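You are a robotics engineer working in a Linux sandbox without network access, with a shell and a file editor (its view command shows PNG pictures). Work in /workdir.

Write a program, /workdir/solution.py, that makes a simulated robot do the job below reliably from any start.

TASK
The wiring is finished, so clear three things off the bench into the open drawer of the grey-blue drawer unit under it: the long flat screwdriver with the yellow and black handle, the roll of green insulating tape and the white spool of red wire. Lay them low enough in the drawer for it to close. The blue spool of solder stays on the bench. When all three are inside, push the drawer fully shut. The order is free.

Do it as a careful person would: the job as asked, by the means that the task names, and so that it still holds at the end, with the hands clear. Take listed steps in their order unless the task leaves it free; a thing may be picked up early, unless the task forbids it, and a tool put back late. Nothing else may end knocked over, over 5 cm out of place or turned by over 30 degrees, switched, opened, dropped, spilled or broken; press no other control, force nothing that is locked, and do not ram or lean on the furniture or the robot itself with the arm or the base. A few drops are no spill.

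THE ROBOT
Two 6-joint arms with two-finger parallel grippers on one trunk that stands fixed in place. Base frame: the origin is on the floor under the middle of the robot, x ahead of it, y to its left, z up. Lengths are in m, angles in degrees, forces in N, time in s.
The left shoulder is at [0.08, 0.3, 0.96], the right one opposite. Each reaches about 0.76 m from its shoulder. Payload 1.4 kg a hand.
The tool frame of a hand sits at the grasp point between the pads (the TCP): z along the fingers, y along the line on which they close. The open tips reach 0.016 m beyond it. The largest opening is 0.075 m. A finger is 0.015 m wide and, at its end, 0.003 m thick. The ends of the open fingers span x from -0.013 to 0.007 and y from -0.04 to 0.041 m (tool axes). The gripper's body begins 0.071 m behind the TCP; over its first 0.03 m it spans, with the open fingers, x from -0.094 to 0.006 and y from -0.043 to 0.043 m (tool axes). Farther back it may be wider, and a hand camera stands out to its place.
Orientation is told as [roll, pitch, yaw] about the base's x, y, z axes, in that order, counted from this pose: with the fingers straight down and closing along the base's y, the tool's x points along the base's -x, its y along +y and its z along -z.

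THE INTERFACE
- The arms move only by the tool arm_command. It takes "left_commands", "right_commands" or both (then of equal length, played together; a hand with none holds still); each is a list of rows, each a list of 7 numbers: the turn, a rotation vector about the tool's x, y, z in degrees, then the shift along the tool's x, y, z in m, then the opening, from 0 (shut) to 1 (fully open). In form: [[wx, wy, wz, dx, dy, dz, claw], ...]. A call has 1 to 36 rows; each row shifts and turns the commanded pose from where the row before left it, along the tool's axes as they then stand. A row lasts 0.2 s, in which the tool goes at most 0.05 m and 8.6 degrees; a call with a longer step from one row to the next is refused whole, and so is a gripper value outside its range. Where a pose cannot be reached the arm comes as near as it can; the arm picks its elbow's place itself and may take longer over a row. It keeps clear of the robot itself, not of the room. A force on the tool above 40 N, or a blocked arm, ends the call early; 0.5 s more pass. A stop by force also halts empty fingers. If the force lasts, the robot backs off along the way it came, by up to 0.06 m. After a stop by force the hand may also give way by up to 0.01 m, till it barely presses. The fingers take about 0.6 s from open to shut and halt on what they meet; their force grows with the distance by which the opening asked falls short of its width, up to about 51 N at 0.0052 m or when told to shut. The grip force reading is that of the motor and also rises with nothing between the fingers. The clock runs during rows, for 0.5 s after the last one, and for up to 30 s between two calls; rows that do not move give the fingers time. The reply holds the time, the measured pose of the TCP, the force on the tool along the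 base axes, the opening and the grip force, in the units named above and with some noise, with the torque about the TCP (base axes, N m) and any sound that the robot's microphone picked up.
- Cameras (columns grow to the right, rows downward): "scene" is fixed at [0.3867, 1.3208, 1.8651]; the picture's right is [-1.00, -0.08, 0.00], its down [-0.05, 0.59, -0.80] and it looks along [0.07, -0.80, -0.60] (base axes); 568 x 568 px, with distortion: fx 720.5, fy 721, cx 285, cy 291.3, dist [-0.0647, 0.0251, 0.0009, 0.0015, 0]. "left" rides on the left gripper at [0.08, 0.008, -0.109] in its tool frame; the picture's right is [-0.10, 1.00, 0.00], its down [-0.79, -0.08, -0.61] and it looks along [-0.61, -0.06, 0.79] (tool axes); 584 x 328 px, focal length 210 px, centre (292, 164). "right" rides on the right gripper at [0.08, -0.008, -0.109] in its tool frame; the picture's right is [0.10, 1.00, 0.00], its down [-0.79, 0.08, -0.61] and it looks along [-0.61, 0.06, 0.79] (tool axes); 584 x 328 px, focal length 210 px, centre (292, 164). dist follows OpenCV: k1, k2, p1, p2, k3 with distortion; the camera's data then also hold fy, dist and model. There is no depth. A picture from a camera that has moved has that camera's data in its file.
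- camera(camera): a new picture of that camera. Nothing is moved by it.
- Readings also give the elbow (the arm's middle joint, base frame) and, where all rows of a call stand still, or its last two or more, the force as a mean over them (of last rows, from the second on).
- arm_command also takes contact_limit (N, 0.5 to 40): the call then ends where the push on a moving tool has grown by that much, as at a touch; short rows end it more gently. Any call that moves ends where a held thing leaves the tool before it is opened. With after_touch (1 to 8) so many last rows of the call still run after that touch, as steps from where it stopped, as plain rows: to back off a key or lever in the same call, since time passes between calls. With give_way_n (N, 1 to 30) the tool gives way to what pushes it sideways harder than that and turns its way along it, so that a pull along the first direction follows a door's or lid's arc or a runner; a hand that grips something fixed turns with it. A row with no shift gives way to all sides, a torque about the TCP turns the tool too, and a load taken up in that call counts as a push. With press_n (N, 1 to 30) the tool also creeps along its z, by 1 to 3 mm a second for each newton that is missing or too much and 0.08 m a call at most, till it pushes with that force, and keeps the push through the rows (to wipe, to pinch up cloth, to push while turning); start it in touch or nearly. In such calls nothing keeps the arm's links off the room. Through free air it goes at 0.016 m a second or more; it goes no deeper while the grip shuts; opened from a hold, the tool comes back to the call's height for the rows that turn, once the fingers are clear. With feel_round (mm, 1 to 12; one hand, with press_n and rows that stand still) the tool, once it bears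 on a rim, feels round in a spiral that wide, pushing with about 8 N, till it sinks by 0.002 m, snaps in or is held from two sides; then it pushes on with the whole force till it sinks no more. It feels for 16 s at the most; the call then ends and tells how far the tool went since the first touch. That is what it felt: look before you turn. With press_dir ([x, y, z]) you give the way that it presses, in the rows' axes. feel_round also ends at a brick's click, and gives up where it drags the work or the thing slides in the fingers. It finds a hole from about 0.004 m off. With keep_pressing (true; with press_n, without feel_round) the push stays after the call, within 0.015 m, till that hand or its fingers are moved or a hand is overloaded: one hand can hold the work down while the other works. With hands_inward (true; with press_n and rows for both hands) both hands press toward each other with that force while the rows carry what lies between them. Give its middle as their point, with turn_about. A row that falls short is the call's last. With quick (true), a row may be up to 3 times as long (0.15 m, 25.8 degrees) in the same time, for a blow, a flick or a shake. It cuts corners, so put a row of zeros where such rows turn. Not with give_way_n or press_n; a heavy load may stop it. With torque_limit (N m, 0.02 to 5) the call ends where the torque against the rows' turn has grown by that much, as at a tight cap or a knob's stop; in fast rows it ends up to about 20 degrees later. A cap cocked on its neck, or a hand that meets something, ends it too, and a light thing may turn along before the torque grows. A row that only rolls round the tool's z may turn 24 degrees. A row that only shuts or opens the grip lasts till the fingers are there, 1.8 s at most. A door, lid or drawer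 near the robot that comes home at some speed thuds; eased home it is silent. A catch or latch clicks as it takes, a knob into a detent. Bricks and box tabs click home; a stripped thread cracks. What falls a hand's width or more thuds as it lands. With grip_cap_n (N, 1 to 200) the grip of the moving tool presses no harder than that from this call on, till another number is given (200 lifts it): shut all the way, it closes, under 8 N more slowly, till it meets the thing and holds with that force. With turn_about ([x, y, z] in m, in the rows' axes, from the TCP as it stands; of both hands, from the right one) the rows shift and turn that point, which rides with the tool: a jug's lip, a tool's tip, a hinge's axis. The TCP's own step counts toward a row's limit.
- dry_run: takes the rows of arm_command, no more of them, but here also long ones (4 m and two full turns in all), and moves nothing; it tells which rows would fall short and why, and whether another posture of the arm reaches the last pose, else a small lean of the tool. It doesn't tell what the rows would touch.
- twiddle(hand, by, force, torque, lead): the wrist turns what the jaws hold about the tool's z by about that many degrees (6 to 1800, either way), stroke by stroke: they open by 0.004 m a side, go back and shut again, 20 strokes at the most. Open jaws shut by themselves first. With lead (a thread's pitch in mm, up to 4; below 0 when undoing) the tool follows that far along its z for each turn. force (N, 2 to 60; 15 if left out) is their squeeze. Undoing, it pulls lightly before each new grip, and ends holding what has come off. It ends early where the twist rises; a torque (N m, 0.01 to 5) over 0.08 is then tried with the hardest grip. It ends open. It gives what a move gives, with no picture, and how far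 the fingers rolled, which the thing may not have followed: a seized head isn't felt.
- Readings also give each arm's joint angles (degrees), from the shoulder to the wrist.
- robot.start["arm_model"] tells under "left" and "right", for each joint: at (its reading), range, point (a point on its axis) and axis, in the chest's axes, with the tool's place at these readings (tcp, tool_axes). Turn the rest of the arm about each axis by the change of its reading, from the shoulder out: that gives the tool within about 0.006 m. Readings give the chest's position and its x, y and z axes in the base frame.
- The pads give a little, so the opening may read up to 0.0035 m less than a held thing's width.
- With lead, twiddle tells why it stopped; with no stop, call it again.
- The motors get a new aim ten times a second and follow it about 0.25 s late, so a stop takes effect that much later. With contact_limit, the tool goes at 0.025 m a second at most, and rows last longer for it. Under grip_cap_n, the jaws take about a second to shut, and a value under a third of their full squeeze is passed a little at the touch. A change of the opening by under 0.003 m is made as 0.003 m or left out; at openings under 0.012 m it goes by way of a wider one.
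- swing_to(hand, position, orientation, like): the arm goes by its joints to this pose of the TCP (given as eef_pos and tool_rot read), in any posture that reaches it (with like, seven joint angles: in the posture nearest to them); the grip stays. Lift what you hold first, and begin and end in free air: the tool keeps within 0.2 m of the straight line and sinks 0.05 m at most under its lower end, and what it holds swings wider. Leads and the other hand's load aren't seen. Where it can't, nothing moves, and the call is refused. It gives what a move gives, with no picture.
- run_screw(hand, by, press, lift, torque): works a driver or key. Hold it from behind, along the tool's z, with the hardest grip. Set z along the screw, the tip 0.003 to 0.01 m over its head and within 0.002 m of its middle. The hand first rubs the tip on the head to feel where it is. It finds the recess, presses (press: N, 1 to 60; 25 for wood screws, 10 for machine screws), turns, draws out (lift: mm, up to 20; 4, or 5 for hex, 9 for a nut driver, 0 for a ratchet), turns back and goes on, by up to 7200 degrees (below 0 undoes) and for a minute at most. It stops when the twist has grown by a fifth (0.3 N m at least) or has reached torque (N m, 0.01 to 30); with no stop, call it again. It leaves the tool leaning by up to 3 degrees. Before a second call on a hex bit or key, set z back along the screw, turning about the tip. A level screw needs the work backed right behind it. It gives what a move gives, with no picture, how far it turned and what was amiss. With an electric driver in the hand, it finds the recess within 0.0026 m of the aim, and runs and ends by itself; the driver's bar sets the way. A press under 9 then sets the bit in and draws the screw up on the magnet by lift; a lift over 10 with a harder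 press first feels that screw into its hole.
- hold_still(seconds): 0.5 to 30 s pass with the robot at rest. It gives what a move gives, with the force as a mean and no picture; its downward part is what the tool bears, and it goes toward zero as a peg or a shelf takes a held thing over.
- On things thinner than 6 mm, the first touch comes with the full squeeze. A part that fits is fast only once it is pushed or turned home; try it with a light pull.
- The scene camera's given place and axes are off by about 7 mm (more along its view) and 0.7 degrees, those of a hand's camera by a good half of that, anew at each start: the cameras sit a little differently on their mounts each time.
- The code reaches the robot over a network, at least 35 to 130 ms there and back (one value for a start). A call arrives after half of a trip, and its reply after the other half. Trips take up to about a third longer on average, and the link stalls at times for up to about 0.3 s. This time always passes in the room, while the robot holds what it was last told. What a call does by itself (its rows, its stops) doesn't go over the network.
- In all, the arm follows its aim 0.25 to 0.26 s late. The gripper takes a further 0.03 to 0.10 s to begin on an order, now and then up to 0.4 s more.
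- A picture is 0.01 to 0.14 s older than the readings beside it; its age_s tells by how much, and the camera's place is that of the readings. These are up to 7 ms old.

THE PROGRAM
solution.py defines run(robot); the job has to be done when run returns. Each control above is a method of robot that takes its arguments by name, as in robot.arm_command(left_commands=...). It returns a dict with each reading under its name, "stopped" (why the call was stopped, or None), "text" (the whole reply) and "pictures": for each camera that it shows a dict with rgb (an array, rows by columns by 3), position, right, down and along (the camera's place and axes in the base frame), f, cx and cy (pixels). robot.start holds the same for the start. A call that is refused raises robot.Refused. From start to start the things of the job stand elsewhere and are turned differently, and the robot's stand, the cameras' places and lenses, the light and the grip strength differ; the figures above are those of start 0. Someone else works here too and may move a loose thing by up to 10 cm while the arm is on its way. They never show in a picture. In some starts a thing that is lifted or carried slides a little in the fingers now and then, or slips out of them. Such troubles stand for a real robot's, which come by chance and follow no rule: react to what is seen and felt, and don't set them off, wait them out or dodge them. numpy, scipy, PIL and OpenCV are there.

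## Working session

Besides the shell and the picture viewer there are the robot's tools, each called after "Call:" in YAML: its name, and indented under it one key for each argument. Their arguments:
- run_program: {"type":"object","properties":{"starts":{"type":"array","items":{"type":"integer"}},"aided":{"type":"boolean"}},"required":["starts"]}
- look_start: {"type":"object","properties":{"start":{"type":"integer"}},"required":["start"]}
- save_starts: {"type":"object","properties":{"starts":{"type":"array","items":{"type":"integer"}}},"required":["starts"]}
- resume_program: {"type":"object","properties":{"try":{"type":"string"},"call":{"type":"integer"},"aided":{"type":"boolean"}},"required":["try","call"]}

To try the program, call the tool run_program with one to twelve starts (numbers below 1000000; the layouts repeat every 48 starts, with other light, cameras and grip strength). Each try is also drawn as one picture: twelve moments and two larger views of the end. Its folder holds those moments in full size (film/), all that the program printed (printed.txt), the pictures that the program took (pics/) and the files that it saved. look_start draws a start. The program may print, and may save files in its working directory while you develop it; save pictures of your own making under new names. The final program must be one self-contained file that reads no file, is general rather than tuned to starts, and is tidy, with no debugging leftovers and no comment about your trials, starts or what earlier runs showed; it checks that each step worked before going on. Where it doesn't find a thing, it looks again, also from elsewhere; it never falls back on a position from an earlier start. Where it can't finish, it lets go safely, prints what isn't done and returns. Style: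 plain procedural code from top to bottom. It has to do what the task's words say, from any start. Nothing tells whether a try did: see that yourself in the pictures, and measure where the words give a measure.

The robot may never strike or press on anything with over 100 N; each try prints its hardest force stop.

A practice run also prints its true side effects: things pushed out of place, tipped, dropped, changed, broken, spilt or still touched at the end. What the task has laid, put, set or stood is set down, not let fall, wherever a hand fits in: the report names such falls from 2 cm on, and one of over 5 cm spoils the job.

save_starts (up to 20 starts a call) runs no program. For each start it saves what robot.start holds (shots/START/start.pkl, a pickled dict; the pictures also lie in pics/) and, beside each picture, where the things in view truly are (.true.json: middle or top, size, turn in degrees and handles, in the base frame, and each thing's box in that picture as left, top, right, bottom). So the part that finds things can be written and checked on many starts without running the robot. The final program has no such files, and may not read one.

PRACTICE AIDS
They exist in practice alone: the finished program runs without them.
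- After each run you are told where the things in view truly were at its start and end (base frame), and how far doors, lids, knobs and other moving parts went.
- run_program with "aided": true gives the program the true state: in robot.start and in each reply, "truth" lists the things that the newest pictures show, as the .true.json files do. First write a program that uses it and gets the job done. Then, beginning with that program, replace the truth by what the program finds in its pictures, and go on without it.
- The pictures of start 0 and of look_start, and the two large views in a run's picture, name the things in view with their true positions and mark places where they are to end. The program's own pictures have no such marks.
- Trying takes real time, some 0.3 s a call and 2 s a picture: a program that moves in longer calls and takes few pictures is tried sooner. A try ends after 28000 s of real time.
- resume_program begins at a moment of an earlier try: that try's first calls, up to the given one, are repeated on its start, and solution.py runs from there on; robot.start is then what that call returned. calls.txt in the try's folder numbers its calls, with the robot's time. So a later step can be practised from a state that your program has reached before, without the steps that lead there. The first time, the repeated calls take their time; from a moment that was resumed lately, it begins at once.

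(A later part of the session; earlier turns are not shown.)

```bash
cd /workdir && wc -l main.py && sed -n 1,420p main.py
```

```text
1105 main.py
"""Clears the screwdriver, the tape and the spool of wire into the open drawer and pushes the drawer shut.

The furniture and the things are found by fitting their outlines to the pictures. Each move is picked from a grid of
candidates by its clearance and the arm's reach, and is corrected by the hand's camera on the way.

A pose of a hand is (x, y, z, heading, bank, tilt); tilt leans the fingers toward the heading, bank to the side.
A state of a thing is (x, y, z of its support, yaw, and the camera's own error in tip about x and y).
Lengths are in m and angles in degrees.
"""
import itertools
from collections import Counter

import cv2
import numpy as np
from scipy.spatial.transform import Rotation as Rot

UP = np.array([0, 0, 1.])
UPWARD = np.array([0, 0, 1, 0, 0, 0])

# The robot. Boxes are (low corner, high corner).
SIDE = {'left': 1, 'right': -1}
UPPER_ARM, FOREARM, WRIST_LINK, HAND_LENGTH, HAND_OFFSET = .264, .2523, .0738, .1665, .0435
FINGERS_DOWN = np.diag([-1., 1, -1])
FULL_OPENING = .075
CAMERA = np.array([.08, 0, -.109])
FINGER_SECTIONS = [(.016, -.006, .0007, .0027), (-.012, -.029, .0013, .0085),
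                   (-.045, -.07, .002, .027), (-.066, -.09, .002, .028)]
TRUNK = [((-.075, -.44, .78), (.174, .44, .85)), ((-.09, -.09, 0), (.09, .09, .8))]

# The furniture, in the bench's frame: the origin lies on the ground under the open drawer's handle, x points inward.
BENCH_Z, FLOOR_Z, TRAVEL = .85, .503, .25
UNIT_BELOW = ((.290, -.211, .05), (.75, .211, .575))
UNIT_ABOVE = ((.288, -.211, .575), (.75, .211, .695))
DRAWER_FLOOR = ((.070, -.1655, .495), (.476, .1655, FLOOR_Z))
DRAWER_WALLS = [((.057, -.178, .495), (.476, -.1655, .546)), ((.057, .1655, .495), (.476, .178, .546)),
                ((.057, -.178, .495), (.070, .178, .546))]
DRAWER_FRONT = ((.0405, -.206, .469), (.057, .206, .572))
HANDLE = ((-.006, -.085, .513), (.041, .085, .527))
HANDLE_ABOVE = ((.244, -.085, .619), (.29, .085, .633))
BENCH_TOP = ((.245, -.331, .829), (.92, 1.20, BENCH_Z))
BACK_OF_BENCH = ((.56, -.331, BENCH_Z), (.92, 1.20, .90))
FURNITURE = [(UNIT_BELOW, 'blue'), *((box, 'pale') for box in [DRAWER_FLOOR] + DRAWER_WALLS),
             (DRAWER_FRONT, 'blue'), (UNIT_ABOVE, 'blue'), (BENCH_TOP, 'wood')]

# The things, in each form in which they can lie. A part is a colour and (place along the axis, radius) pairs.
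FORMS = {'tape': ['tape', 'tape on edge'], 'spool': ['spool', 'spool on edge'], 'screwdriver': ['screwdriver']}
FLAT = ('tape', 'spool')
PARTS = {
    'tape': [('green', (0, .031), (.0195, .031)), ('card', (.0195, .0215))],
    'spool': [('white', (0, .0305), (.002, .0305)), ('red', (.002, .024), (.026, .024)),
              ('white', (.026, .0305), (.028, .0305)), ('steel', (.028, .008))],
    'screwdriver': [('yellow', (-.043, .008), (-.041, .0146), (-.029, .0163)),
                    ('black', (-.029, .0163), (.009, .016), (.035, .0123)),
                    ('yellow', (.035, .0123), (.055, .0136), (.060, .009)),
                    ('steel', (.060, .0032), (.151, .0032)), ('black', (.151, .0035), (.167, .003))],
    'tape on edge': [('card', (-.0097, .0215)), ('green', (-.0097, .031), (.0097, .031)), ('card', (.0097, .0215))],
    'spool on edge': [('steel', (-.014, .008)), ('white', (-.014, .0305), (-.012, .0305)),
                      ('red', (-.012, .024), (.012, .024)),
                      ('white', (.012, .0305), (.014, .0305)), ('steel', (.014, .008))]}
HEIGHT = {'tape': .019, 'spool': .028, 'screwdriver': .031}
WIDTH = {'tape': .062, 'spool': .061, 'screwdriver': .032, 'tape on edge': .019, 'spool on edge': .028}
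SHAFT_WIDTH = .0064
COLOURS = dict(ground=(95, 95, 92), wood=(225, 190, 158), blue=(68, 82, 100), pale=(155, 155, 158),
               green=(60, 140, 65), card=(205, 180, 145), red=(90, 28, 28), white=(210, 210, 210),
               yellow=(232, 202, 75), black=(58, 58, 60), steel=(125, 120, 120))
HUE_AND_SATURATION = {'tape': (105, 150, .35), 'spool': (-14, 11, .42), 'screwdriver': (42, 68, .38)}

# How they are handled.
OPENING = {name: min(width + .024, FULL_OPENING) for name, width in WIDTH.items()}
GRIP_N = {'tape': 25, 'spool': 25, 'screwdriver': 35}
CORNERS = {'tape': (.15, .118, FLOOR_Z), 'spool': (.15, -.118, FLOOR_Z)}
PRESS_SPOTS = {'tape': [(.027, 0), (.036, 0), (0, .026), (0, -.026)],
               'spool': [(.032, 0), (.004, 0), (-.01, 0), (-.021, 0)],
               'screwdriver': [(.018, .015), (.008, .015), (.008, .04)]}
SEARCH_SPOTS = [(.4, .06, BENCH_Z), (.4, .34, BENCH_Z), (.4, -.2, BENCH_Z), (.18, -.08, FLOOR_Z), (.18, .08, FLOOR_Z)]
BOWS = [-.6, -.45, -.32, -.22, -.14, -.07, 0, .07, .14, .22, .32, .45]
CARRY_Z, HOVER, GOOD_PLAN = .925, .08, .021
ROUNDS, RETRIES = 40, 6


# Geometry

def wrap(angle):
    return (angle + 180) % 360 - 180


def turn(yaw):
    return Rot.from_rotvec(np.multiply.outer(yaw, UP), degrees=True).as_matrix()


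def grid(*values):
    """All combinations of the values, one in each row."""
    return np.stack(np.meshgrid(*values, indexing='ij'), -1).reshape(-1, len(values)).astype(float)


def line(a, b, count):
    return np.linspace(a, b, count, axis=-2)


def axes(pose):
    """The tool's axes, as columns, at each pose."""
    angles = (pose[..., 3:] * [1, 1, -1]).reshape(-1, 3)
    return Rot.from_euler('ZXY', angles, degrees=True).as_matrix().reshape(pose.shape[:-1] + (3, 3)) @ FINGERS_DOWN


def raised(pose, height):
    return pose + height * UPWARD


def backed(pose, distance):
    """The pose, drawn back along the fingers."""
    return np.concatenate([pose[..., :3] - distance * axes(pose)[..., 2], pose[..., 3:]], -1)


def hovering(grasp):
    return raised(backed(grasp, HOVER), .02)


def aloft(pose):
    """The pose, raised above the bench if it is lower."""
    return raised(pose, np.maximum(CARRY_Z - pose[..., 2:3], 0))


def level_step(yaw, distance):
    """The change of pose that goes so far in a level direction."""
    return np.r_[distance * turn(yaw)[:, 0], 0, 0, 0]


def shoulder(hand):
    """The point about which an arm swings."""
    return np.array([.06, .3 * SIDE[hand], .96])


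def bearing(hand, spot):
    """Direction and distance of a spot from a shoulder, seen from above."""
    x, y = np.moveaxis(spot[..., :2] - shoulder(hand)[:2], -1, 0)
    return np.degrees(np.arctan2(y, x)), np.hypot(x, y)


def to_room(bench, points):
    return bench[:3] + points @ turn(bench[3]).T


def to_bench(bench, points):
    return (points - bench[:3]) @ turn(bench[3])


def box_points(low, high):
    """Points along the edges of a box."""
    corners = np.array(list(itertools.product(*zip(low, high))))
    return np.vstack([np.linspace(a, b, 40) for a, b in itertools.combinations(corners, 2) if (a != b).sum() == 1])


def rings(*profile):
    """Points on circles round the z axis, one for each (z, radius)."""
    a = np.linspace(0, 2 * np.pi, 48, endpoint=False)
    return np.vstack([np.c_[r * np.cos(a), r * np.sin(a), z + 0 * a] for z, r in profile])


def lying(name, points):
    """Points round the z axis, laid as the thing lies on its support. Unless it is flat, its axis goes along x."""
    if name in FLAT:
        return points
    dip, height = (1.5, .0165) if name == 'screwdriver' else (0, .031)
    return points[:, [2, 0, 1]] @ Rot.from_euler('y', -dip, degrees=True).as_matrix() + height * UP


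def thing(name):
    """The thing of which this name is a form."""
    return name.split()[0]


def stored(state):
    return state[2] < (BENCH_Z + FLOOR_Z) / 2


def shifted(name, a, b):
    """How far apart two states of a thing are, its turn counted in where it matters."""
    return np.linalg.norm((a - b)[:2]) + (0 if name in FLAT else .001 * abs(wrap(a[3] - b[3])))


# Seeing

def tones(rgb):
    """Lightness (played down), red against green and green against blue, all on a log scale."""
    return np.log(np.asarray(rgb, np.float32) + 25) @ np.float32([[.1, 1, 0], [.1, -1, 1], [.1, 0, -1]])


def prepare(picture, pivot=None):
    """A brightened, undistorted view. The camera's error is taken as a tip about the pivot, or else about itself."""
    rgb = cv2.convertScaleAbs(picture['rgb'], alpha=np.clip(190 / (np.percentile(picture['rgb'], 97) + 1), 1, 3))
    f, centre = np.array([picture['f'], picture.get('fy', picture['f'])]), np.array([picture['cx'], picture['cy']])
    if 'dist' in picture:
        matrix = np.array([[f[0], 0, centre[0]], [0, f[1], centre[1]], [0, 0, 1]])
        rgb = cv2.undistort(rgb, matrix, np.array(picture['dist']))
    position = np.array(picture['position'])
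    return dict(rgb=rgb, tones=cv2.GaussianBlur(tones(rgb), (0, 0), .7), hidden=np.zeros(rgb.shape[:2], np.uint8),
                f=f, centre=centre, axes=np.array([picture['right'], picture['down'], picture['along']]),
                position=position, fixed=pivot is None, pivot=position if pivot is None else pivot)


def project(view, points):
    """Pixels and depths of points."""
    local = (points - view['position']) @ view['axes'].T
    return view['centre'] + view['f'] * local[..., :2] / np.maximum(local[..., 2:], 1e-3), local[..., 2]


def on_plane(view, pixels, z):
    """The points at this height that show at these pixels."""
    ray = np.insert((pixels - view['centre']) / view['f'], 2, 1, 1) @ view['axes']
    return view['position'] + ray * (z - view['position'][2]) / np.minimum(ray[:, 2:], -1e-3)


def sample(image, pixels):
    pixels = np.float32(pixels)
    return cv2.remap(image, pixels[..., 0], pixels[..., 1], cv2.INTER_LINEAR, borderMode=cv2.BORDER_REPLICATE)


def shown(view, points, state):
    """Pixels and depths of a model's points when it is in this state."""
    tip = Rot.from_rotvec([state[4], state[5], 0], degrees=True).as_matrix()
    return project(view, (points @ turn(state[3]).T + state[:3] - view['pivot']) @ tip + view['pivot'])


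def outline(view, parts, state, ground):
    """Visible points on the outlines of convex parts (the farthest first), their normals and the change of tone."""
    height, width = view['hidden'].shape
    labels, pieces = np.zeros((height, width), np.uint8), [np.zeros((0, 8))]
    for label, (points, _) in enumerate(parts, 1):
        pixels, depth = shown(view, points, state)
        points, pixels, depth = points[depth > .04], pixels[depth > .04], depth[depth > .04]
        if len(points) < 3:
            continue
        hull = cv2.convexHull(np.float32(pixels), returnPoints=False)[:, 0]
        cv2.fillConvexPoly(labels, np.int32(pixels[hull] * 8), label, shift=3)
        following = np.roll(hull, -1)
        side = pixels[following] - pixels[hull]
        length = np.linalg.norm(side, axis=1) + 1e-9
        marks = np.arange(.5, length.sum() - .5, np.clip(length.sum() / 60, 2, 8))
        spot = np.interp(marks, np.r_[0, length.cumsum()], np.arange(len(hull) + 1))
        k, share = spot.astype(int), spot[:, None] % 1
        near, far = (1 - share) / depth[hull[k], None], share / depth[following[k], None]
        pieces.append(np.c_[(points[hull[k]] * near + points[following[k]] * far) / (near + far),
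                            pixels[hull[k]] + share * side[k],
                            side[k, ::-1] * [1, -1] / length[k, None], label + 0 * k])
    rows = np.vstack(pieces)
    rows = rows[((rows[:, 3:5] > 3) & (rows[:, 3:5] < [width - 4, height - 4])).all(1)]
    points, pixels, normals, label = rows[:, :3], rows[:, 3:5], rows[:, 5:7], rows[:, 7]
    inner, outer = (tuple(np.int32(pixels + way * normals + .5).T[::-1]) for way in (-1, 2))
    palette = tones([COLOURS[ground]] + [COLOURS[colour] for _, colour in parts])
    change = palette[labels[inner]] - palette[labels[outer]]
    keep = (labels[inner] == label) & (labels[outer] < label) & change.any(1) & (view['hidden'][outer] == 0)
    return points[keep], normals[keep], change[keep]


def edges(view, pixels, normals, change, span):
    """How far along each normal the expected change of tone lies, and how clear it is (0 to 1)."""
    steps = np.arange(-span - 1, span + 1.1, .5)
    probes = pixels[:, None] + steps[:, None] * normals[:, None]
    profile = np.einsum('nkc,nc->nk', sample(view['tones'], probes), change / (change ** 2).sum(1, keepdims=True))
    fall = np.maximum(profile[:, :-4] - profile[:, 4:], 0) * (sample(view['hidden'], probes[:, 2:-2]) == 0)
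    steps = steps[2:-2]
    best = (fall * np.exp(-.5 * (steps / span) ** 2)).argmax(1)
    weight = fall ** 4 * (abs(steps - steps[best, None]) <= 1) + 1e-12 * (steps == 0)
    return (weight * steps).sum(1) / weight.sum(1), np.minimum(fall[np.arange(len(best)), best] / .35, 1)


def fit(view, parts, guess, spread, ground, spans):
    """Moves a model onto the picture's edges. Gives its state, the share of outline found and the outline's size."""
    state, guess, spread = np.array(guess, float), np.array(guess, float), np.array(spread)
    for span in spans:
        points, normals, change = outline(view, parts, state, ground)
        if len(points) < 12:
            return state, 0, 0
        pixels = shown(view, points, state)[0]
        shift, clear = edges(view, pixels, normals, change, span)
        for _ in range(4):
            now = shown(view, points, state)[0]
            miss = ((now - pixels) * normals).sum(1) - shift
            slope = np.stack([((shown(view, points, state + step)[0] - now) * normals).sum(1) * 100
                              for step in np.diag(spread) / 100], 1)
            weight = clear ** 2 / (1 + (miss / (.3 * span)) ** 2) * min(1, 60 / len(points))
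            state -= spread * np.linalg.solve(slope.T @ (slope * weight[:, None]) + np.eye(6),
                                              slope.T @ (miss * weight) + (state - guess) / spread)
    return state, np.mean(clear * (abs(miss) < .6 * span)), len(points)


def fingers(width, sections):
    """The corners of both fingers in the tool's frame. A section is (z, x of the back, y of both faces)."""
    return [np.array([[x, side * (width / 2 + y), z] for z, back, *ys in sections for x in (back, .007) for y in ys])
            for side in (1, -1)]


def mount_error(picture, pose, width):
    """How far a hand's camera is off its given place (tool axes), judged by the fingertips, and how sure that is."""
    tips = [(points @ axes(pose).T, 'black') for points in fingers(width, FINGER_SECTIONS[:2])]
    spread = [.003, .003, .003, .001, .001, .001]
    state, found, _ = fit(prepare(picture), tips, [*pose[:3], 0, 0, 0], spread, 'wood', (12, 8, 5, 3, 2))
    return (state - pose)[:3] @ axes(pose), found * (1 if width > .05 else .9)


def hand_view(picture, pose, width, mount):
    """The view from a hand's camera, with its place corrected and the gripper masked out."""
    view = prepare(picture, pose[:3])
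    view['position'] = view['position'] - axes(pose) @ mount
    for points in fingers(width, FINGER_SECTIONS) + [box_points((-.094, -.045, -.085), (.007, .045, -.064))]:
        pixels = project(view, points @ axes(pose).T + pose[:3])[0]
        cv2.fillConvexPoly(view['hidden'], cv2.convexHull(np.int32(pixels)), 1)
    view['hidden'] = cv2.dilate(view['hidden'], np.ones((7, 7)))
    return view


def rough_furniture(views):
    """The furniture's likeliest state in each of 14 lanes, from pairs of a bright point and a darker one beside it."""
    pairs = [[(.28, y, BENCH_Z), (.19, y, BENCH_Z)] for y in (-.29, -.22, .25, .35, .45)]
    pairs += [[(x, -.295, BENCH_Z), (x, -.385, BENCH_Z)] for x in (.28, .36, .44, .52)]
    pairs += [[(.28, y, BENCH_Z), (.29, y, .67)] for y in (-.14, 0, .14)]
    pairs += [[(.12, y, .53), (.0, y, .53)] for y in (-.12, .12)]
    pairs += [[(x, .13 * side, .53), (x, .23 * side, .53)] for x in (.11, .18) for side in (1, -1)]
    shifts = grid(np.arange(-.42, .41, .02), np.arange(.05, .55, .02), [0])[:, [1, 0, 2]]
    yaws = np.arange(-69, 70, 3)
    scores = np.zeros((len(shifts), len(yaws)))
    for view, (k, yaw) in itertools.product(views, enumerate(yaws)):
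        pixels, depth = project(view, shifts[:, None] + np.reshape(pairs, (-1, 3)) @ turn(yaw).T)
        inside = (pixels > 0).all(2) & (pixels < view['hidden'].shape[::-1]).all(2)
        seen = inside & (depth > .05) & (sample(view['hidden'], pixels) == 0)
        tone = sample(view['tones'], pixels) @ [3, 1, 1]
        scores[:, k] += ((np.clip(tone[:, ::2] - tone[:, 1::2], -1, .7) - .25) * seen[:, ::2] * seen[:, 1::2]).sum(1)
    states = np.stack(np.broadcast_arrays(*shifts.T[..., None], yaws, 0, 0), -1).reshape(14, -1, 6)
    return states[np.arange(14), scores.reshape(14, -1).argmax(1)]


def fit_furniture(view, guess):
    parts = [(box_points(*box), colour) for box, colour in FURNITURE]
    spread = [.03, .03, .007, 2, .7, .7] if view['fixed'] else [.03, .03, .008, 4, 3, 3]
    return fit(view, parts, guess, spread, 'ground', (20, 14, 10, 7, 5, 3, 2))


def find_furniture(scene, near, wide):
    """The furniture's state, or None. Its place comes from the hands' near views, its turn from the scene camera."""
    guesses = rough_furniture([scene] + near + wide)
    fits = [max((fit_furniture(view, guess) for guess in guesses), key=lambda f: f[1] * f[2]) for view in near]
    middles = np.array([state[:3] + .15 * turn(state[3])[:, 0] for state, _, _ in fits]) * [1, 1, 0]
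    weights = np.array([(found * count) ** 2 * (found > .55) for _, found, count in fits])
    weights *= np.linalg.norm(middles - middles[weights.argmax()], axis=1) < .06
    if not weights.any():
        return None
    middle, yaw = np.average(middles, 0, weights), np.average([state[3] for state, _, _ in fits], 0, weights)
    state, found, _ = fit_furniture(scene, np.r_[middle - .15 * turn(yaw)[:, 0], yaw, 0, 0])
    if found > .35 and abs(state[3] - yaw) < 8:
        yaw = state[3]
    return np.r_[middle - .15 * turn(yaw)[:, 0], yaw, 0, 0]


def patches(view, name, bench, level):
    """The places on the bench or in the drawer that show the thing's telling colour, the largest first."""
    blurred = np.float32(cv2.GaussianBlur(view['rgb'], (0, 0), .7))
    hue, saturation, value = cv2.split(cv2.cvtColor(blurred, cv2.COLOR_RGB2HSV))
    low, high, least = HUE_AND_SATURATION[thing(name)]
    mask = ((hue - low) % 360 < high - low) & (saturation > least) & (saturation * value > 22)
    _, _, stats, middles = cv2.connectedComponentsWithStats(np.uint8(mask))
    order = [k for k in np.argsort(-stats[:, 4]) if k > 0 and stats[k, 4] >= 3]
    spots = on_plane(view, middles[order], level + (.014 if name in FORMS else .04))
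    large = stats[order, 4] * (project(view, spots)[1] / view['f'][0]) ** 2 > 2e-5
    near, far = ((.17, -.40), (.64, .56)) if level == BENCH_Z else ((0, -.23), (.4, .23))
    local = to_bench(bench, spots)[:, :2]
    return spots[large & (local > near).all(1) & (local < far).all(1)][:6]


def guesses_at(view, name, spot, before):
    """The ways (x, y, yaw) in which a thing may lie if its telling colour shows at a spot."""
    if name in FLAT:
        away = (spot - view['position'])[:2]
        return [np.r_[spot[:2] + away / np.linalg.norm(away) * (.018 if name == 'spool' else 0), 0]]
    if name != 'screwdriver':
        return [np.r_[spot[:2], yaw] for yaw in range(0, 180, 20)]
    yaws = np.arange(0, 360, 6)
    spokes = project(view, spot + turn(yaws)[:, None, :, 0] * np.linspace(.025, .06, 8)[:, None])[0]
    darkest = yaws[(sample(view['tones'], spokes)[..., 0] + sample(view['hidden'], spokes)).sum(1).argmin()]
    ways = [(darkest, -.038), (darkest - 180, .047)] + ([] if before is None else [(before[3], .047)])
    return [np.r_[spot[:2] - along * turn(yaw)[:2, 0], yaw] for yaw, along in ways]


def locate(view, name, bench, level, before=None):
    """The state of a thing that lies on the bench or in the drawer (as level says), and how well it matches."""
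    guesses = [] if before is None else [before[[0, 1, 3]]]
    guesses += [guess for spot in patches(view, name, bench, level) for guess in guesses_at(view, name, spot, before)]
    parts = [(lying(name, rings(*profile)), colour) for colour, *profile in PARTS[name]]
    spread = [.03, .03, .004 if name == 'screwdriver' else .007, 15, 3, 3]
    if view['fixed']:
        spread = [.03, .03, .001, 15, .01, .01]
    best = None, 0
    for x, y, yaw in guesses:
        to_camera = view['position'] - [x, y, level]
        order = 1 if name in FLAT or to_camera @ turn(yaw)[:, 0] >= 0 else -1
        scale = view['f'][0] / np.linalg.norm(to_camera)
        spans = np.geomspace(np.clip(.012 * scale, 4, 14), np.clip(.0022 * scale, 2, 4), 6).round()
        ground = 'wood' if level == BENCH_Z else 'pale'
        state, found, count = fit(view, parts[::order], [x, y, level, yaw, 0, 0], spread, ground, spans)
        found *= min(count / 50, 1)
        if before is not None and name not in FLAT and abs(wrap(state[3] - before[3])) > 135:
            if name == 'screwdriver':
                found *= .75
            else:
                state[3] = wrap(state[3] + 180)
        if found > best[1]:
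            best = state, found
    return best


# Clearance. Moving bodies are sets of balls (x, y, z, radius), standing ones are upright blocks.

def arm(hand, pose, straightest=34):
    """Room left in the joints at each pose (degrees, below 0 when out of reach) and balls round wrist and forearm."""
    x, y, z = np.moveaxis(axes(pose), -1, 0)
    hub = pose[..., :3] - HAND_LENGTH * z - HAND_OFFSET * x
    span = hub - shoulder(hand)
    out = span * [1, 1, 0] / np.linalg.norm(span[..., :2], axis=-1, keepdims=True)
    pitch = np.arctan2((z * out).sum(-1), -z[..., 2])[..., None]
    motor = out * np.cos(pitch) + UP * np.sin(pitch)
```

```bash
cd /workdir && sed -n 420,770p main.py
```

```text
    motor = out * np.cos(pitch) + UP * np.sin(pitch)
    wrist = hub - WRIST_LINK * (out * np.sin(pitch) - UP * np.cos(pitch))
    r, h = ((wrist - shoulder(hand)) * out).sum(-1) - .02, wrist[..., 2] - shoulder(hand)[2]
    bend = np.arccos(np.clip((r * r + h * h - UPPER_ARM ** 2 - FOREARM ** 2) / (2 * UPPER_ARM * FOREARM), -1, 1))
    lean = np.arctan2(r, h) - np.arctan2(FOREARM * np.sin(bend), UPPER_ARM + FOREARM * np.cos(bend))
    elbow = shoulder(hand) + .02 * out + UPPER_ARM * (np.sin(lean)[..., None] * out + np.cos(lean)[..., None] * UP)
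    roll = np.arctan2((y * motor).sum(-1), -(x * motor).sum(-1))
    swing = np.arctan2(out[..., 1], out[..., 0])
    bend, lean, pitch, roll, swing = np.degrees([bend, lean, pitch[..., 0], roll, swing])
    room = np.min([bend - straightest, 145 - bend, 110 - lean, 110 - abs(roll), 110 - abs(swing),
                   82 - abs(166.25 - pitch - lean - bend)], axis=0)
    middles = [hub + .03 * motor, hub + .063 * motor, (hub + wrist) / 2, *np.linspace(wrist, elbow, 6)]
    return room, np.insert(np.stack(middles, -2), 3, .042, axis=-1)


def gripper(width):
    """Balls in the tool's frame that cover the fingers, the gripper's body and its camera."""
    chains = [np.linspace((-.0435, 0, -.105, .032), (-.0435, 0, -.17, .032), 3),
              np.linspace((0, 0, -.145, .009), (.06, 0, -.125, .009), 3), [(.087, 0, -.118, .024)]]
    for side in (1, -1):
        tip, root, body = side * (width / 2 + .002), side * (width / 2 + .023), side * .028
        chains += [np.linspace((.004, tip, .013, .003), (.002, root, -.06, .006), 5),
                   np.linspace((-.005, tip, .013, .003), (-.085, root, -.06, .006), 5),
                   np.linspace((-.02, root, -.06, .006), (-.06, root, -.06, .006), 2),
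                   np.linspace((-.012, body, -.085, .018), (-.078, body, -.085, .018), 3)]
    return np.vstack(chains)


def carried(pose, balls):
    """Balls that are given in the tool's frame, at each pose."""
    spots = pose[..., None, :3] + balls[..., :3] @ np.swapaxes(axes(pose), -1, -2)
    return np.concatenate([spots, np.broadcast_to(balls[..., 3:], spots.shape[:-1] + (1,))], -1)


def moved(balls, shifts):
    """The balls after each of these shifts."""
    return balls + np.insert(shifts[..., None, :3], 3, 0, -1)


def thing_balls(name, state):
    """Balls that cover a thing in each state. They swell toward the screwdriver's tip, which may droop in the grip."""
    if name == 'screwdriver':
        balls = np.vstack([np.linspace((-.028, 0, .016, .016), (.045, 0, .014, .014), 4),
                           np.linspace((.08, 0, .01, .006), (.164, 0, .022, .022), 5)])
    elif name in FLAT:
        balls = np.insert(rings((HEIGHT[name] / 2, .022))[::6], 3, .0095, axis=1)
    else:
        balls = np.insert(lying(name, rings((0, .031 - WIDTH[name] / 2)))[::6], 3, WIDTH[name] / 2, axis=1)
    return carried(state * [1, 1, 1, 1, 0, 0], balls * [-1, 1, -1, 1])


def block(state, box, rounding=0):
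    """A box that is given in the frame of a state, as (middle, yaw, half sizes, radius of its upright edges)."""
    middle = np.mean(box, 0)
    return np.r_[state[:3] + turn(state[3]) @ middle, state[3], box[1] - middle - [rounding, rounding, 0], rounding]


def thing_blocks(name, state):
    if name == 'screwdriver':
        return [block(state, ((-.044, -.017, 0), (.06, .017, .032)), .005),
                block(state, ((.06, -.004, 0), (.168, .004, .016)))]
    if name in FLAT:
        return [block(state, ((-.031, -.031, 0), (.031, .031, HEIGHT[name])), .031)]
    return [block(state, ((-WIDTH[name] / 2, -.031, 0), (WIDTH[name] / 2, .031, .062)))]


def obstacles(world, but=None, pushed=0):
    """Blocks that the whole hand keeps clear of (the trunk last), and the two tops that the fingertips may touch."""
    bench = world['bench']
    drawer = bench + level_step(bench[3], pushed)
    blocks = [block(bench, box) for box in (UNIT_BELOW, UNIT_ABOVE, HANDLE_ABOVE, BACK_OF_BENCH)]
    blocks += [block(drawer, box) for box in DRAWER_WALLS + [DRAWER_FRONT, HANDLE]]
    blocks += [part for name, state in world['things'].items() if name != but for part in thing_blocks(name, state)]
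    blocks += [block(np.zeros(6), box) for box in TRUNK]
    return blocks, [block(bench, BENCH_TOP), block(drawer, DRAWER_FLOOR)]


def gap(balls, blocks):
    """The least distance from each set of balls to any of the blocks."""
    x, y, z, radius = np.moveaxis(np.float32(balls), -1, 0)
    least = np.full(x.shape, 1, np.float32)
    for cx, cy, cz, yaw, hx, hy, hz, rounding in np.float32(blocks):
        c, s = np.cos(np.radians(yaw)), np.sin(np.radians(yaw))
        u, v, w = abs((x - cx) * c + (y - cy) * s) - hx, abs((y - cy) * c - (x - cx) * s) - hy, abs(z - cz) - hz
        flat = np.hypot(np.maximum(u, 0), np.maximum(v, 0)) + np.minimum(np.maximum(u, v), 0) - rounding
        distance = np.hypot(np.maximum(flat, 0), np.maximum(w, 0)) + np.minimum(np.maximum(flat, w), 0)
        least = np.minimum(least, distance)
    return (least - radius).min(-1)


def clearance(hand, pose, width, blocks, tops, straightest=34):
    """The least gap between arm and room at each pose (-1 out of reach), less an allowance for the hand's lean."""
    room, links = arm(hand, pose, straightest)
    balls = gripper(width)
    lever = np.linalg.norm(balls[:, :3] * [1, 0, 1], axis=1)
    balls[:, 3] += .06 * np.minimum(lever, .15)
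    balls = np.concatenate([carried(pose[room > 0], balls[lever.argsort()]), links[room > 0]], -2)
    result = np.full(room.shape, -1.)
    result[room > 0] = np.minimum(gap(balls, blocks), gap(balls[:, (lever < .05).sum():], tops))
    return result


# Planning

def holding(state, angles, hold):
    """Poses at which the fingers, turned by these angles, stand round a thing. hold: how far along it and how high."""
    pose = np.concatenate([np.broadcast_to(state[..., :3], angles.shape), angles], -1)
    pose[..., :3] += hold[0] * turn(state[..., 3])[..., 0] + hold[1] * UP
    pose[..., :3] -= .006 * np.sin(np.radians(angles[..., 2:])) * turn(angles[..., 0])[..., 0]
    return pose


def grasps(world, hand, name, sense, hold):
    """The best grasp of a thing for each tilt of the fingers, and their scores. sense: the heading from its axis."""
    state, (blocks, tops) = world['things'][name], obstacles(world, name)
    headings = np.arange(-150, 151, 10) if name in FLAT else [wrap(state[3] + sense)]
    banks = np.arange(-40, 41, 5) if name == 'screwdriver' else [0]
    poses = holding(state, grid(headings, banks, np.arange(5, 46, 5)), hold)
    clear = clearance(hand, line(backed(poses, HOVER), poses, 3), OPENING[name], blocks, tops).min(1)
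    if stored(state):
        ascent = line(hovering(poses), aloft(hovering(poses)), 12)
        clear = np.minimum(clear, clearance(hand, ascent, OPENING[name], blocks, tops).min(1))
        clear = np.minimum(clear, gap(moved(thing_balls(name, state), ascent - poses[:, None]), blocks + tops).min(1))
    heading, bank, tilt = poses[:, 3:].T
    score = (np.minimum(clear, .015) + .0004 * np.minimum(arm(hand, poses)[0], 15)
             - .00003 * abs(wrap(heading - bearing(hand, state)[0])) - .00001 * bank ** 2
             - .001 * np.maximum(abs(bank) - 25, 0) - .0003 * np.maximum(abs(tilt - 22) - 10, 0))
    groups = [np.flatnonzero((tilt == value) & (clear > .002)) for value in np.unique(tilt)]
    best = [group[score[group].argmax()] for group in groups if len(group)]
    return poses[best], score[best]


def way_in(bench, place, gate_x):
    """The four poses by which a hand comes from above the bench's edge down to a place in the drawer."""
    way = np.repeat(place[..., None, :], 4, -2)
    way[..., :2, :3] += (gate_x - to_bench(bench, place[..., :3])[..., None, :1]) * turn(bench[3])[:, 0]
    way[..., 2] += [.403, .093, .041, 0]
    return way


def plan_storing(world, hand, name, sense, hold):
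    """The best grasp of a thing with a matching way into the drawer that leaves room for the others, or None."""
    takes, merits = grasps(world, hand, name, sense, hold)
    if not len(takes):
        return None
    bench, (blocks, tops), long = world['bench'], obstacles(world, name), name == 'screwdriver'
    inside = [thing(other) for other, state in world['things'].items() if stored(state)]
    kept = [thing_blocks(other, np.r_[to_room(bench, np.array(spot)), 0])[0]
            for other, spot in CORNERS.items() if other not in inside + [thing(name)]]

    # Score each place (x, y, heading, bank, tilt) with the grasp that lets the thing come down most nearly level.
    options = grid(np.arange(.12, .225, .015), np.arange(-.12, .121, .02), np.arange(-140, 141, 10),
                   np.arange(-30, 31, 10) if long else [-10, 0, 10], np.arange(0, 46, 5))
    misfit = abs(options[:, 4:] - takes[:, 5])
    pairing = np.where(misfit > (10 if long else 20), -1, merits - (.0008 if long else .0004) * misfit)
    score = pairing.max(1) - (.00005 if long else .0003) * abs(options[:, 3])
    if not long:
        score -= .15 * np.linalg.norm(options[:, :2] - CORNERS[thing(name)][:2], axis=1)

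    # Keep the best places at which the thing and the hand fit.
    states = np.c_[to_room(bench, np.insert(options[:, :2], 2, FLOOR_Z, 1)), options[:, 2] - sense, 0 * options[:, :2]]
    places = holding(states, options[:, 2:], hold)
    fits = np.full(len(options), -1.)
    k = np.flatnonzero((score > -.5) & (arm(hand, places)[0] > 0))
    fits[k] = gap(thing_balls(name, states[k]), blocks + kept)
    k = k[fits[k] > .004]
    fits[k] = np.minimum(fits[k] + .004, clearance(hand, places[k], OPENING[name], blocks, tops))
    k = k[np.argsort(-(score + np.minimum(fits, .025))[k])[:120]]
    if not len(k):
        return None

    # Add the clearance on the way down to each.
    ways = np.stack([way_in(bench, places[k], x) for x in (.09, .12, .15)], 1)
    top, gate, above, _ = np.moveaxis(ways, 2, 0)
    steps = np.concatenate([line(top, gate, 10), line(gate, above, 4)[:, :, 1:]], 2)
    load = moved(thing_balls(name, states[k])[:, None, None], steps - places[k, None, None])
    passing = np.minimum(clearance(hand, steps, OPENING[name], blocks, tops), gap(load, blocks + tops) + .004).min(2)
    clear = np.minimum(fits[k], passing.max(1))
    total = score[k] + np.minimum(clear, .025)
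    n = total.argmax()
    if clear[n] < .004:
        return None
    return dict(score=total[n], hand=hand, hold=hold, width=WIDTH[name], opening=OPENING[name],
                grasp=takes[pairing[k[n]].argmax()], way=ways[n, passing[n].argmax()], state=states[k[n]])


def best_storing(world, name):
    """The best plan of either hand for storing a thing, or None."""
    if name in FLAT:
        senses, holds = [0], [(0, .019)]
    elif name == 'screwdriver':
        senses, holds = [0, 180], [(.012, .019)]
    else:
        senses, holds = [90, -90], [(0, .05), (0, .062)]
    plans = [plan_storing(world, hand, name, *grip) for hand, *grip in itertools.product(SIDE, senses, holds)]
    return max(filter(None, plans), key=lambda p: p['score'] + .003 * (p['hand'] == world['busy']), default=None)


def plan_pull(world, name):
    """A way to slide a far thing nearer with the shut fingertips, or None. After a miss the next spot is favoured."""
    state, (blocks, tops), best = world['things'][name], obstacles(world, name), None
    for hand in SIDE:
        toward, distance = bearing(hand, state)
        across = turn(state[3] + np.copysign(90, wrap(toward - state[3])))[:, 0]
        away_and_aside = turn(toward).T[:2] if name in FLAT else [across, turn(state[3])[:, 0]]
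        spots = np.roll(PRESS_SPOTS[name], -world['misses'][name], 0) @ away_and_aside
        spot, side, bank, swerve, length = grid(np.arange(len(spots)), [1, -1], np.arange(30, 76, 3),
                                                np.arange(-75, 76, 15), np.arange(.03, .15, .02)).T
        tips = state[:3] + spots[spot.astype(int)] + HEIGHT[name] * UP
        first = backed(np.c_[tips, toward + 90 * side, -side * bank, 0 * bank], .015)
        shift = -length[:, None] * turn(toward + swerve)[:, :, 0]
        last = first + np.c_[shift, 0 * shift]
        clear = np.minimum(clearance(hand, line(first, last, 3), 0, blocks, tops, 12).min(1) + .01,
                           gap(moved(thing_balls(name, state), line(shift / 4, shift, 4)), blocks).min(1))
        far, ends = bearing(hand, state[:3] + shift)[1], to_bench(world['bench'], state[:3] + shift)
        score = (np.minimum(clear, .02) + .001 * np.minimum(arm(hand, first)[0], 8) - .4 * np.maximum(far, .57)
                 - .05 * length - .0002 * bank - .003 * spot - .0001 * abs(swerve)
                 - .00001 * abs(first[:, 3] - world['aim'][hand][3]))
        score[(clear < .002) | (ends[:, :2] < [.30, -.27]).any(1) | (far > distance - .015) | (distance < .575)] = -1
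        if name == 'screwdriver':
            score[-shift @ across < .85 * length] = -1
        k = score.argmax()
        if score[k] > (best['score'] if best else -1):
            best = dict(score=score[k], hand=hand, first=first[k], last=last[k])
    return best


def plan_draw(world, name):
    """A way to draw the far screwdriver nearer by its shaft: hand, grasp and shift, or None."""
    state, (blocks, tops), best = world['things'][name], obstacles(world, name), None
    overhang = max(-np.cos(np.radians(state[3] - world['bench'][3])), 0)
    ends = grid(.32 + .04 * overhang + np.arange(4) * .02, np.arange(-.2, .5, .04), [BENCH_Z])
    ends = to_room(world['bench'], ends)
    shifts = np.c_[ends - state[:3], 0 * ends]
    length = np.linalg.norm(shifts, axis=1)
    body = gap(moved(thing_balls(name, state), line(shifts / 8, shifts, 8)), blocks).min(1)
    for hand, along, sense in itertools.product(SIDE, (.09, .115, .14), (0, 180)):
        takes, merits = grasps(world, hand, name, sense, (along, .011))
        if not len(takes) or merits.max() < .005:
            continue
        grasp, far = takes[merits.argmax()], bearing(hand, ends)[1]
        paths = raised(grasp, .01) + line(0 * shifts, shifts, 6)
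        clear = np.minimum(body, clearance(hand, paths, OPENING[name], blocks, tops).min(1) + .01)
        score = merits.max() + np.minimum(clear, .02) - .4 * np.maximum(far, .58) - .04 * length - .05 * along
        score[(clear < .005) | (far > bearing(hand, state)[1] - .02) | (length > .25)] = -1
        k = score.argmax()
        if score[k] > (best['score'] if best else -1):
            best = dict(score=score[k], hand=hand, hold=(along, .011), width=SHAFT_WIDTH, opening=.044,
                        grasp=grasp, shift=shifts[k])
    return best


def plan_push(world, hands):
    """Hand and poses for pushing the drawer's front with the shut fingertips, beside its handle, or None."""
    yaw, best = world['bench'][3], None
    options = grid([-.14, .14], [-120, -105, -90, -75, 75, 90, 105, 120],
                   [-12, -6, 0, 15, 30, 45], [0, 15, 30], [45, 55, 65], [0, 15, 30])
    y, heading, first_bank, first_tilt, last_bank, last_tilt = options.T
    tips = to_room(world['bench'], np.c_[DRAWER_FRONT[0][0] + 0 * y, y, .542 + 0 * y])
    first = backed(np.c_[tips, yaw + heading, -np.sign(heading) * first_bank, first_tilt], .016)
    last = backed(np.c_[tips, yaw + heading, -np.sign(heading) * last_bank, last_tilt], .016) + level_step(yaw, TRAVEL)
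    start = first - level_step(yaw, .035)
    for hand in hands:
        clear = clearance(hand, line(aloft(start), start, 9), 0, *obstacles(world)).min(1)
        for share in np.linspace(0, 1, 5):
            blocks, tops = obstacles(world, pushed=share * TRAVEL)
            here = clearance(hand, first + share * (last - first), 0, blocks[-len(TRUNK):], blocks + tops)
            clear = np.minimum(clear, here + .015 * (1 - share))
        room = arm(hand, line(first, last, 5))[0].min(1)
        pointing = (axes(first) + axes(last))[:, :, 2] @ turn(yaw)[:, 0]
        score = np.minimum(clear, .02) + .0007 * np.minimum(room, 15) + .01 * pointing
        k = score.argmax()
        if clear[k] > 0 and score[k] > (best['score'] if best else -1):
            best = dict(score=score[k], hand=hand, start=start[k], first=first[k], last=last[k])
    return best


def plan_look(world, spot):
    """Hand and pose for a slanting look at a spot on the bench or in the drawer, or None."""
    options = grid(np.arange(-120, 121, 15), [0], [10, 25, 40], [.25, .3, .35, .42, .5])
    poses, distance = np.c_[0 * options[:, :3], options[:, :3]], options[:, 3]
    poses[:, :3] = spot - np.einsum('nij,nj->ni', axes(poses), CAMERA + distance[:, None] * [-.26, 0, .97])
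    blocks, tops = obstacles(world)
    clear = [clearance(hand, line(aloft(poses), poses, 5), 0, blocks + tops, tops).min(1) for hand in SIDE]
    scores = np.minimum(clear, .035) - .03 * distance
    which, k = np.unravel_index(scores.argmax(), scores.shape)
    return (list(SIDE)[which], poses[k]) if scores.max() > 0 else None


def route(world, hand, goal, load=None):
    """A curve from the hand's aim to a pose, within reach and clear of the room. A load stays over bench and drawer."""
    start, share = world['aim'][hand], np.linspace(0, 1, 17)[:, None]
    bows = grid(BOWS, BOWS, [0, .06, .14], [-.5, 0, .5])
    middles = (start + goal) / 2 + np.c_[bows[:, :3], bows[:, 3:] * (goal - start)[3:]]
    paths = (1 - share) ** 2 * start + 2 * share * (1 - share) * middles[:, None] + share ** 2 * goal
    room = arm(hand, paths)[0]
    length = np.linalg.norm(np.diff(paths[..., :3], axis=1), axis=2).sum(1)
    cost = length + .02 * abs(bows[:, 3]) + .1 * bows[:, 2] + (np.maximum(14 - room, 0) ** 2).mean(1) / 100
    if load is not None:
        x, y, _ = np.moveaxis(to_bench(world['bench'], paths[..., :3]), -1, 0)
        cost += np.mean(~((x > .28) & (y > -.29) | (x > .085) & (abs(y) < .135)), 1)
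    k = np.argsort(cost)[:200]
    blocks, tops = obstacles(world)
    clear = np.where(room[k] > 0, clearance(hand, paths[k], FULL_OPENING, blocks + tops, tops), .02)
    if load is not None:
        clear = np.minimum(clear, gap(carried(paths[k], load), blocks + tops))
    return paths[k[np.argmin(cost[k] + (np.maximum(.035 - clear, 0) ** 2).mean(1) * 4000)], 1:]


# Moving

def reading(world, hand):
    """The hand's measured pose."""
    rotation = Rot.from_euler('xyz', world['reply'][hand + '_tool_rot'], degrees=True)
    return np.r_[world['reply'][hand + '_eef_pos'], rotation.as_euler('ZXY', degrees=True) * [1, 1, -1]]


def lag(world, hand):
    """How far the hand rests short of its aim (x, y, z)."""
    return (world['aim'][hand] - reading(world, hand))[:3]


def move(robot, world, hand, path, opening=None, step=.03, **options):
    """Moves the hand's aim to a pose or through several, by so much a row. False if it was stopped or fell short."""
    if opening is not None:
        world['claw'][hand] = opening / FULL_OPENING
    path = np.vstack([world['aim'][hand], path])
    legs = np.diff(path, axis=0)
    effort = np.maximum(np.linalg.norm(legs[:, :3], axis=1) / step, abs(legs[:, 3:]).sum(1) / 7 + 1e-6)
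    effort = np.r_[0, effort.cumsum()]
    marks = np.linspace(0, effort[-1], int(effort[-1]) + 2)
    poses = np.stack([np.interp(marks, effort, column) for column in path.T], 1)
    frames = axes(poses)
    turns = Rot.from_matrix(frames[:-1].transpose(0, 2, 1) @ frames[1:]).as_rotvec(degrees=True)
    shifts = np.einsum('nij,ni->nj', frames[:-1], np.diff(poses[:, :3], axis=0))
    rows = np.c_[turns, shifts, np.full(len(turns), world['claw'][hand])]
    for k in range(0, len(rows), 36):
        try:
            world['reply'] = robot.arm_command(**{hand + '_commands': rows[k:k + 36].tolist()}, **options)
        except robot.Refused:
            world['aim'][hand] = poses[k]
            return False
        if world['reply']['stopped'] or 'out of reach' in world['reply']['text']:
            world['aim'][hand] = reading(world, hand)
            return False
    world['aim'][hand] = path[-1]
    return True


def lift(robot, world, hand, height, opening=None, step=.03):
    """Moves the hand's aim straight up, or down for a height below 0."""
```

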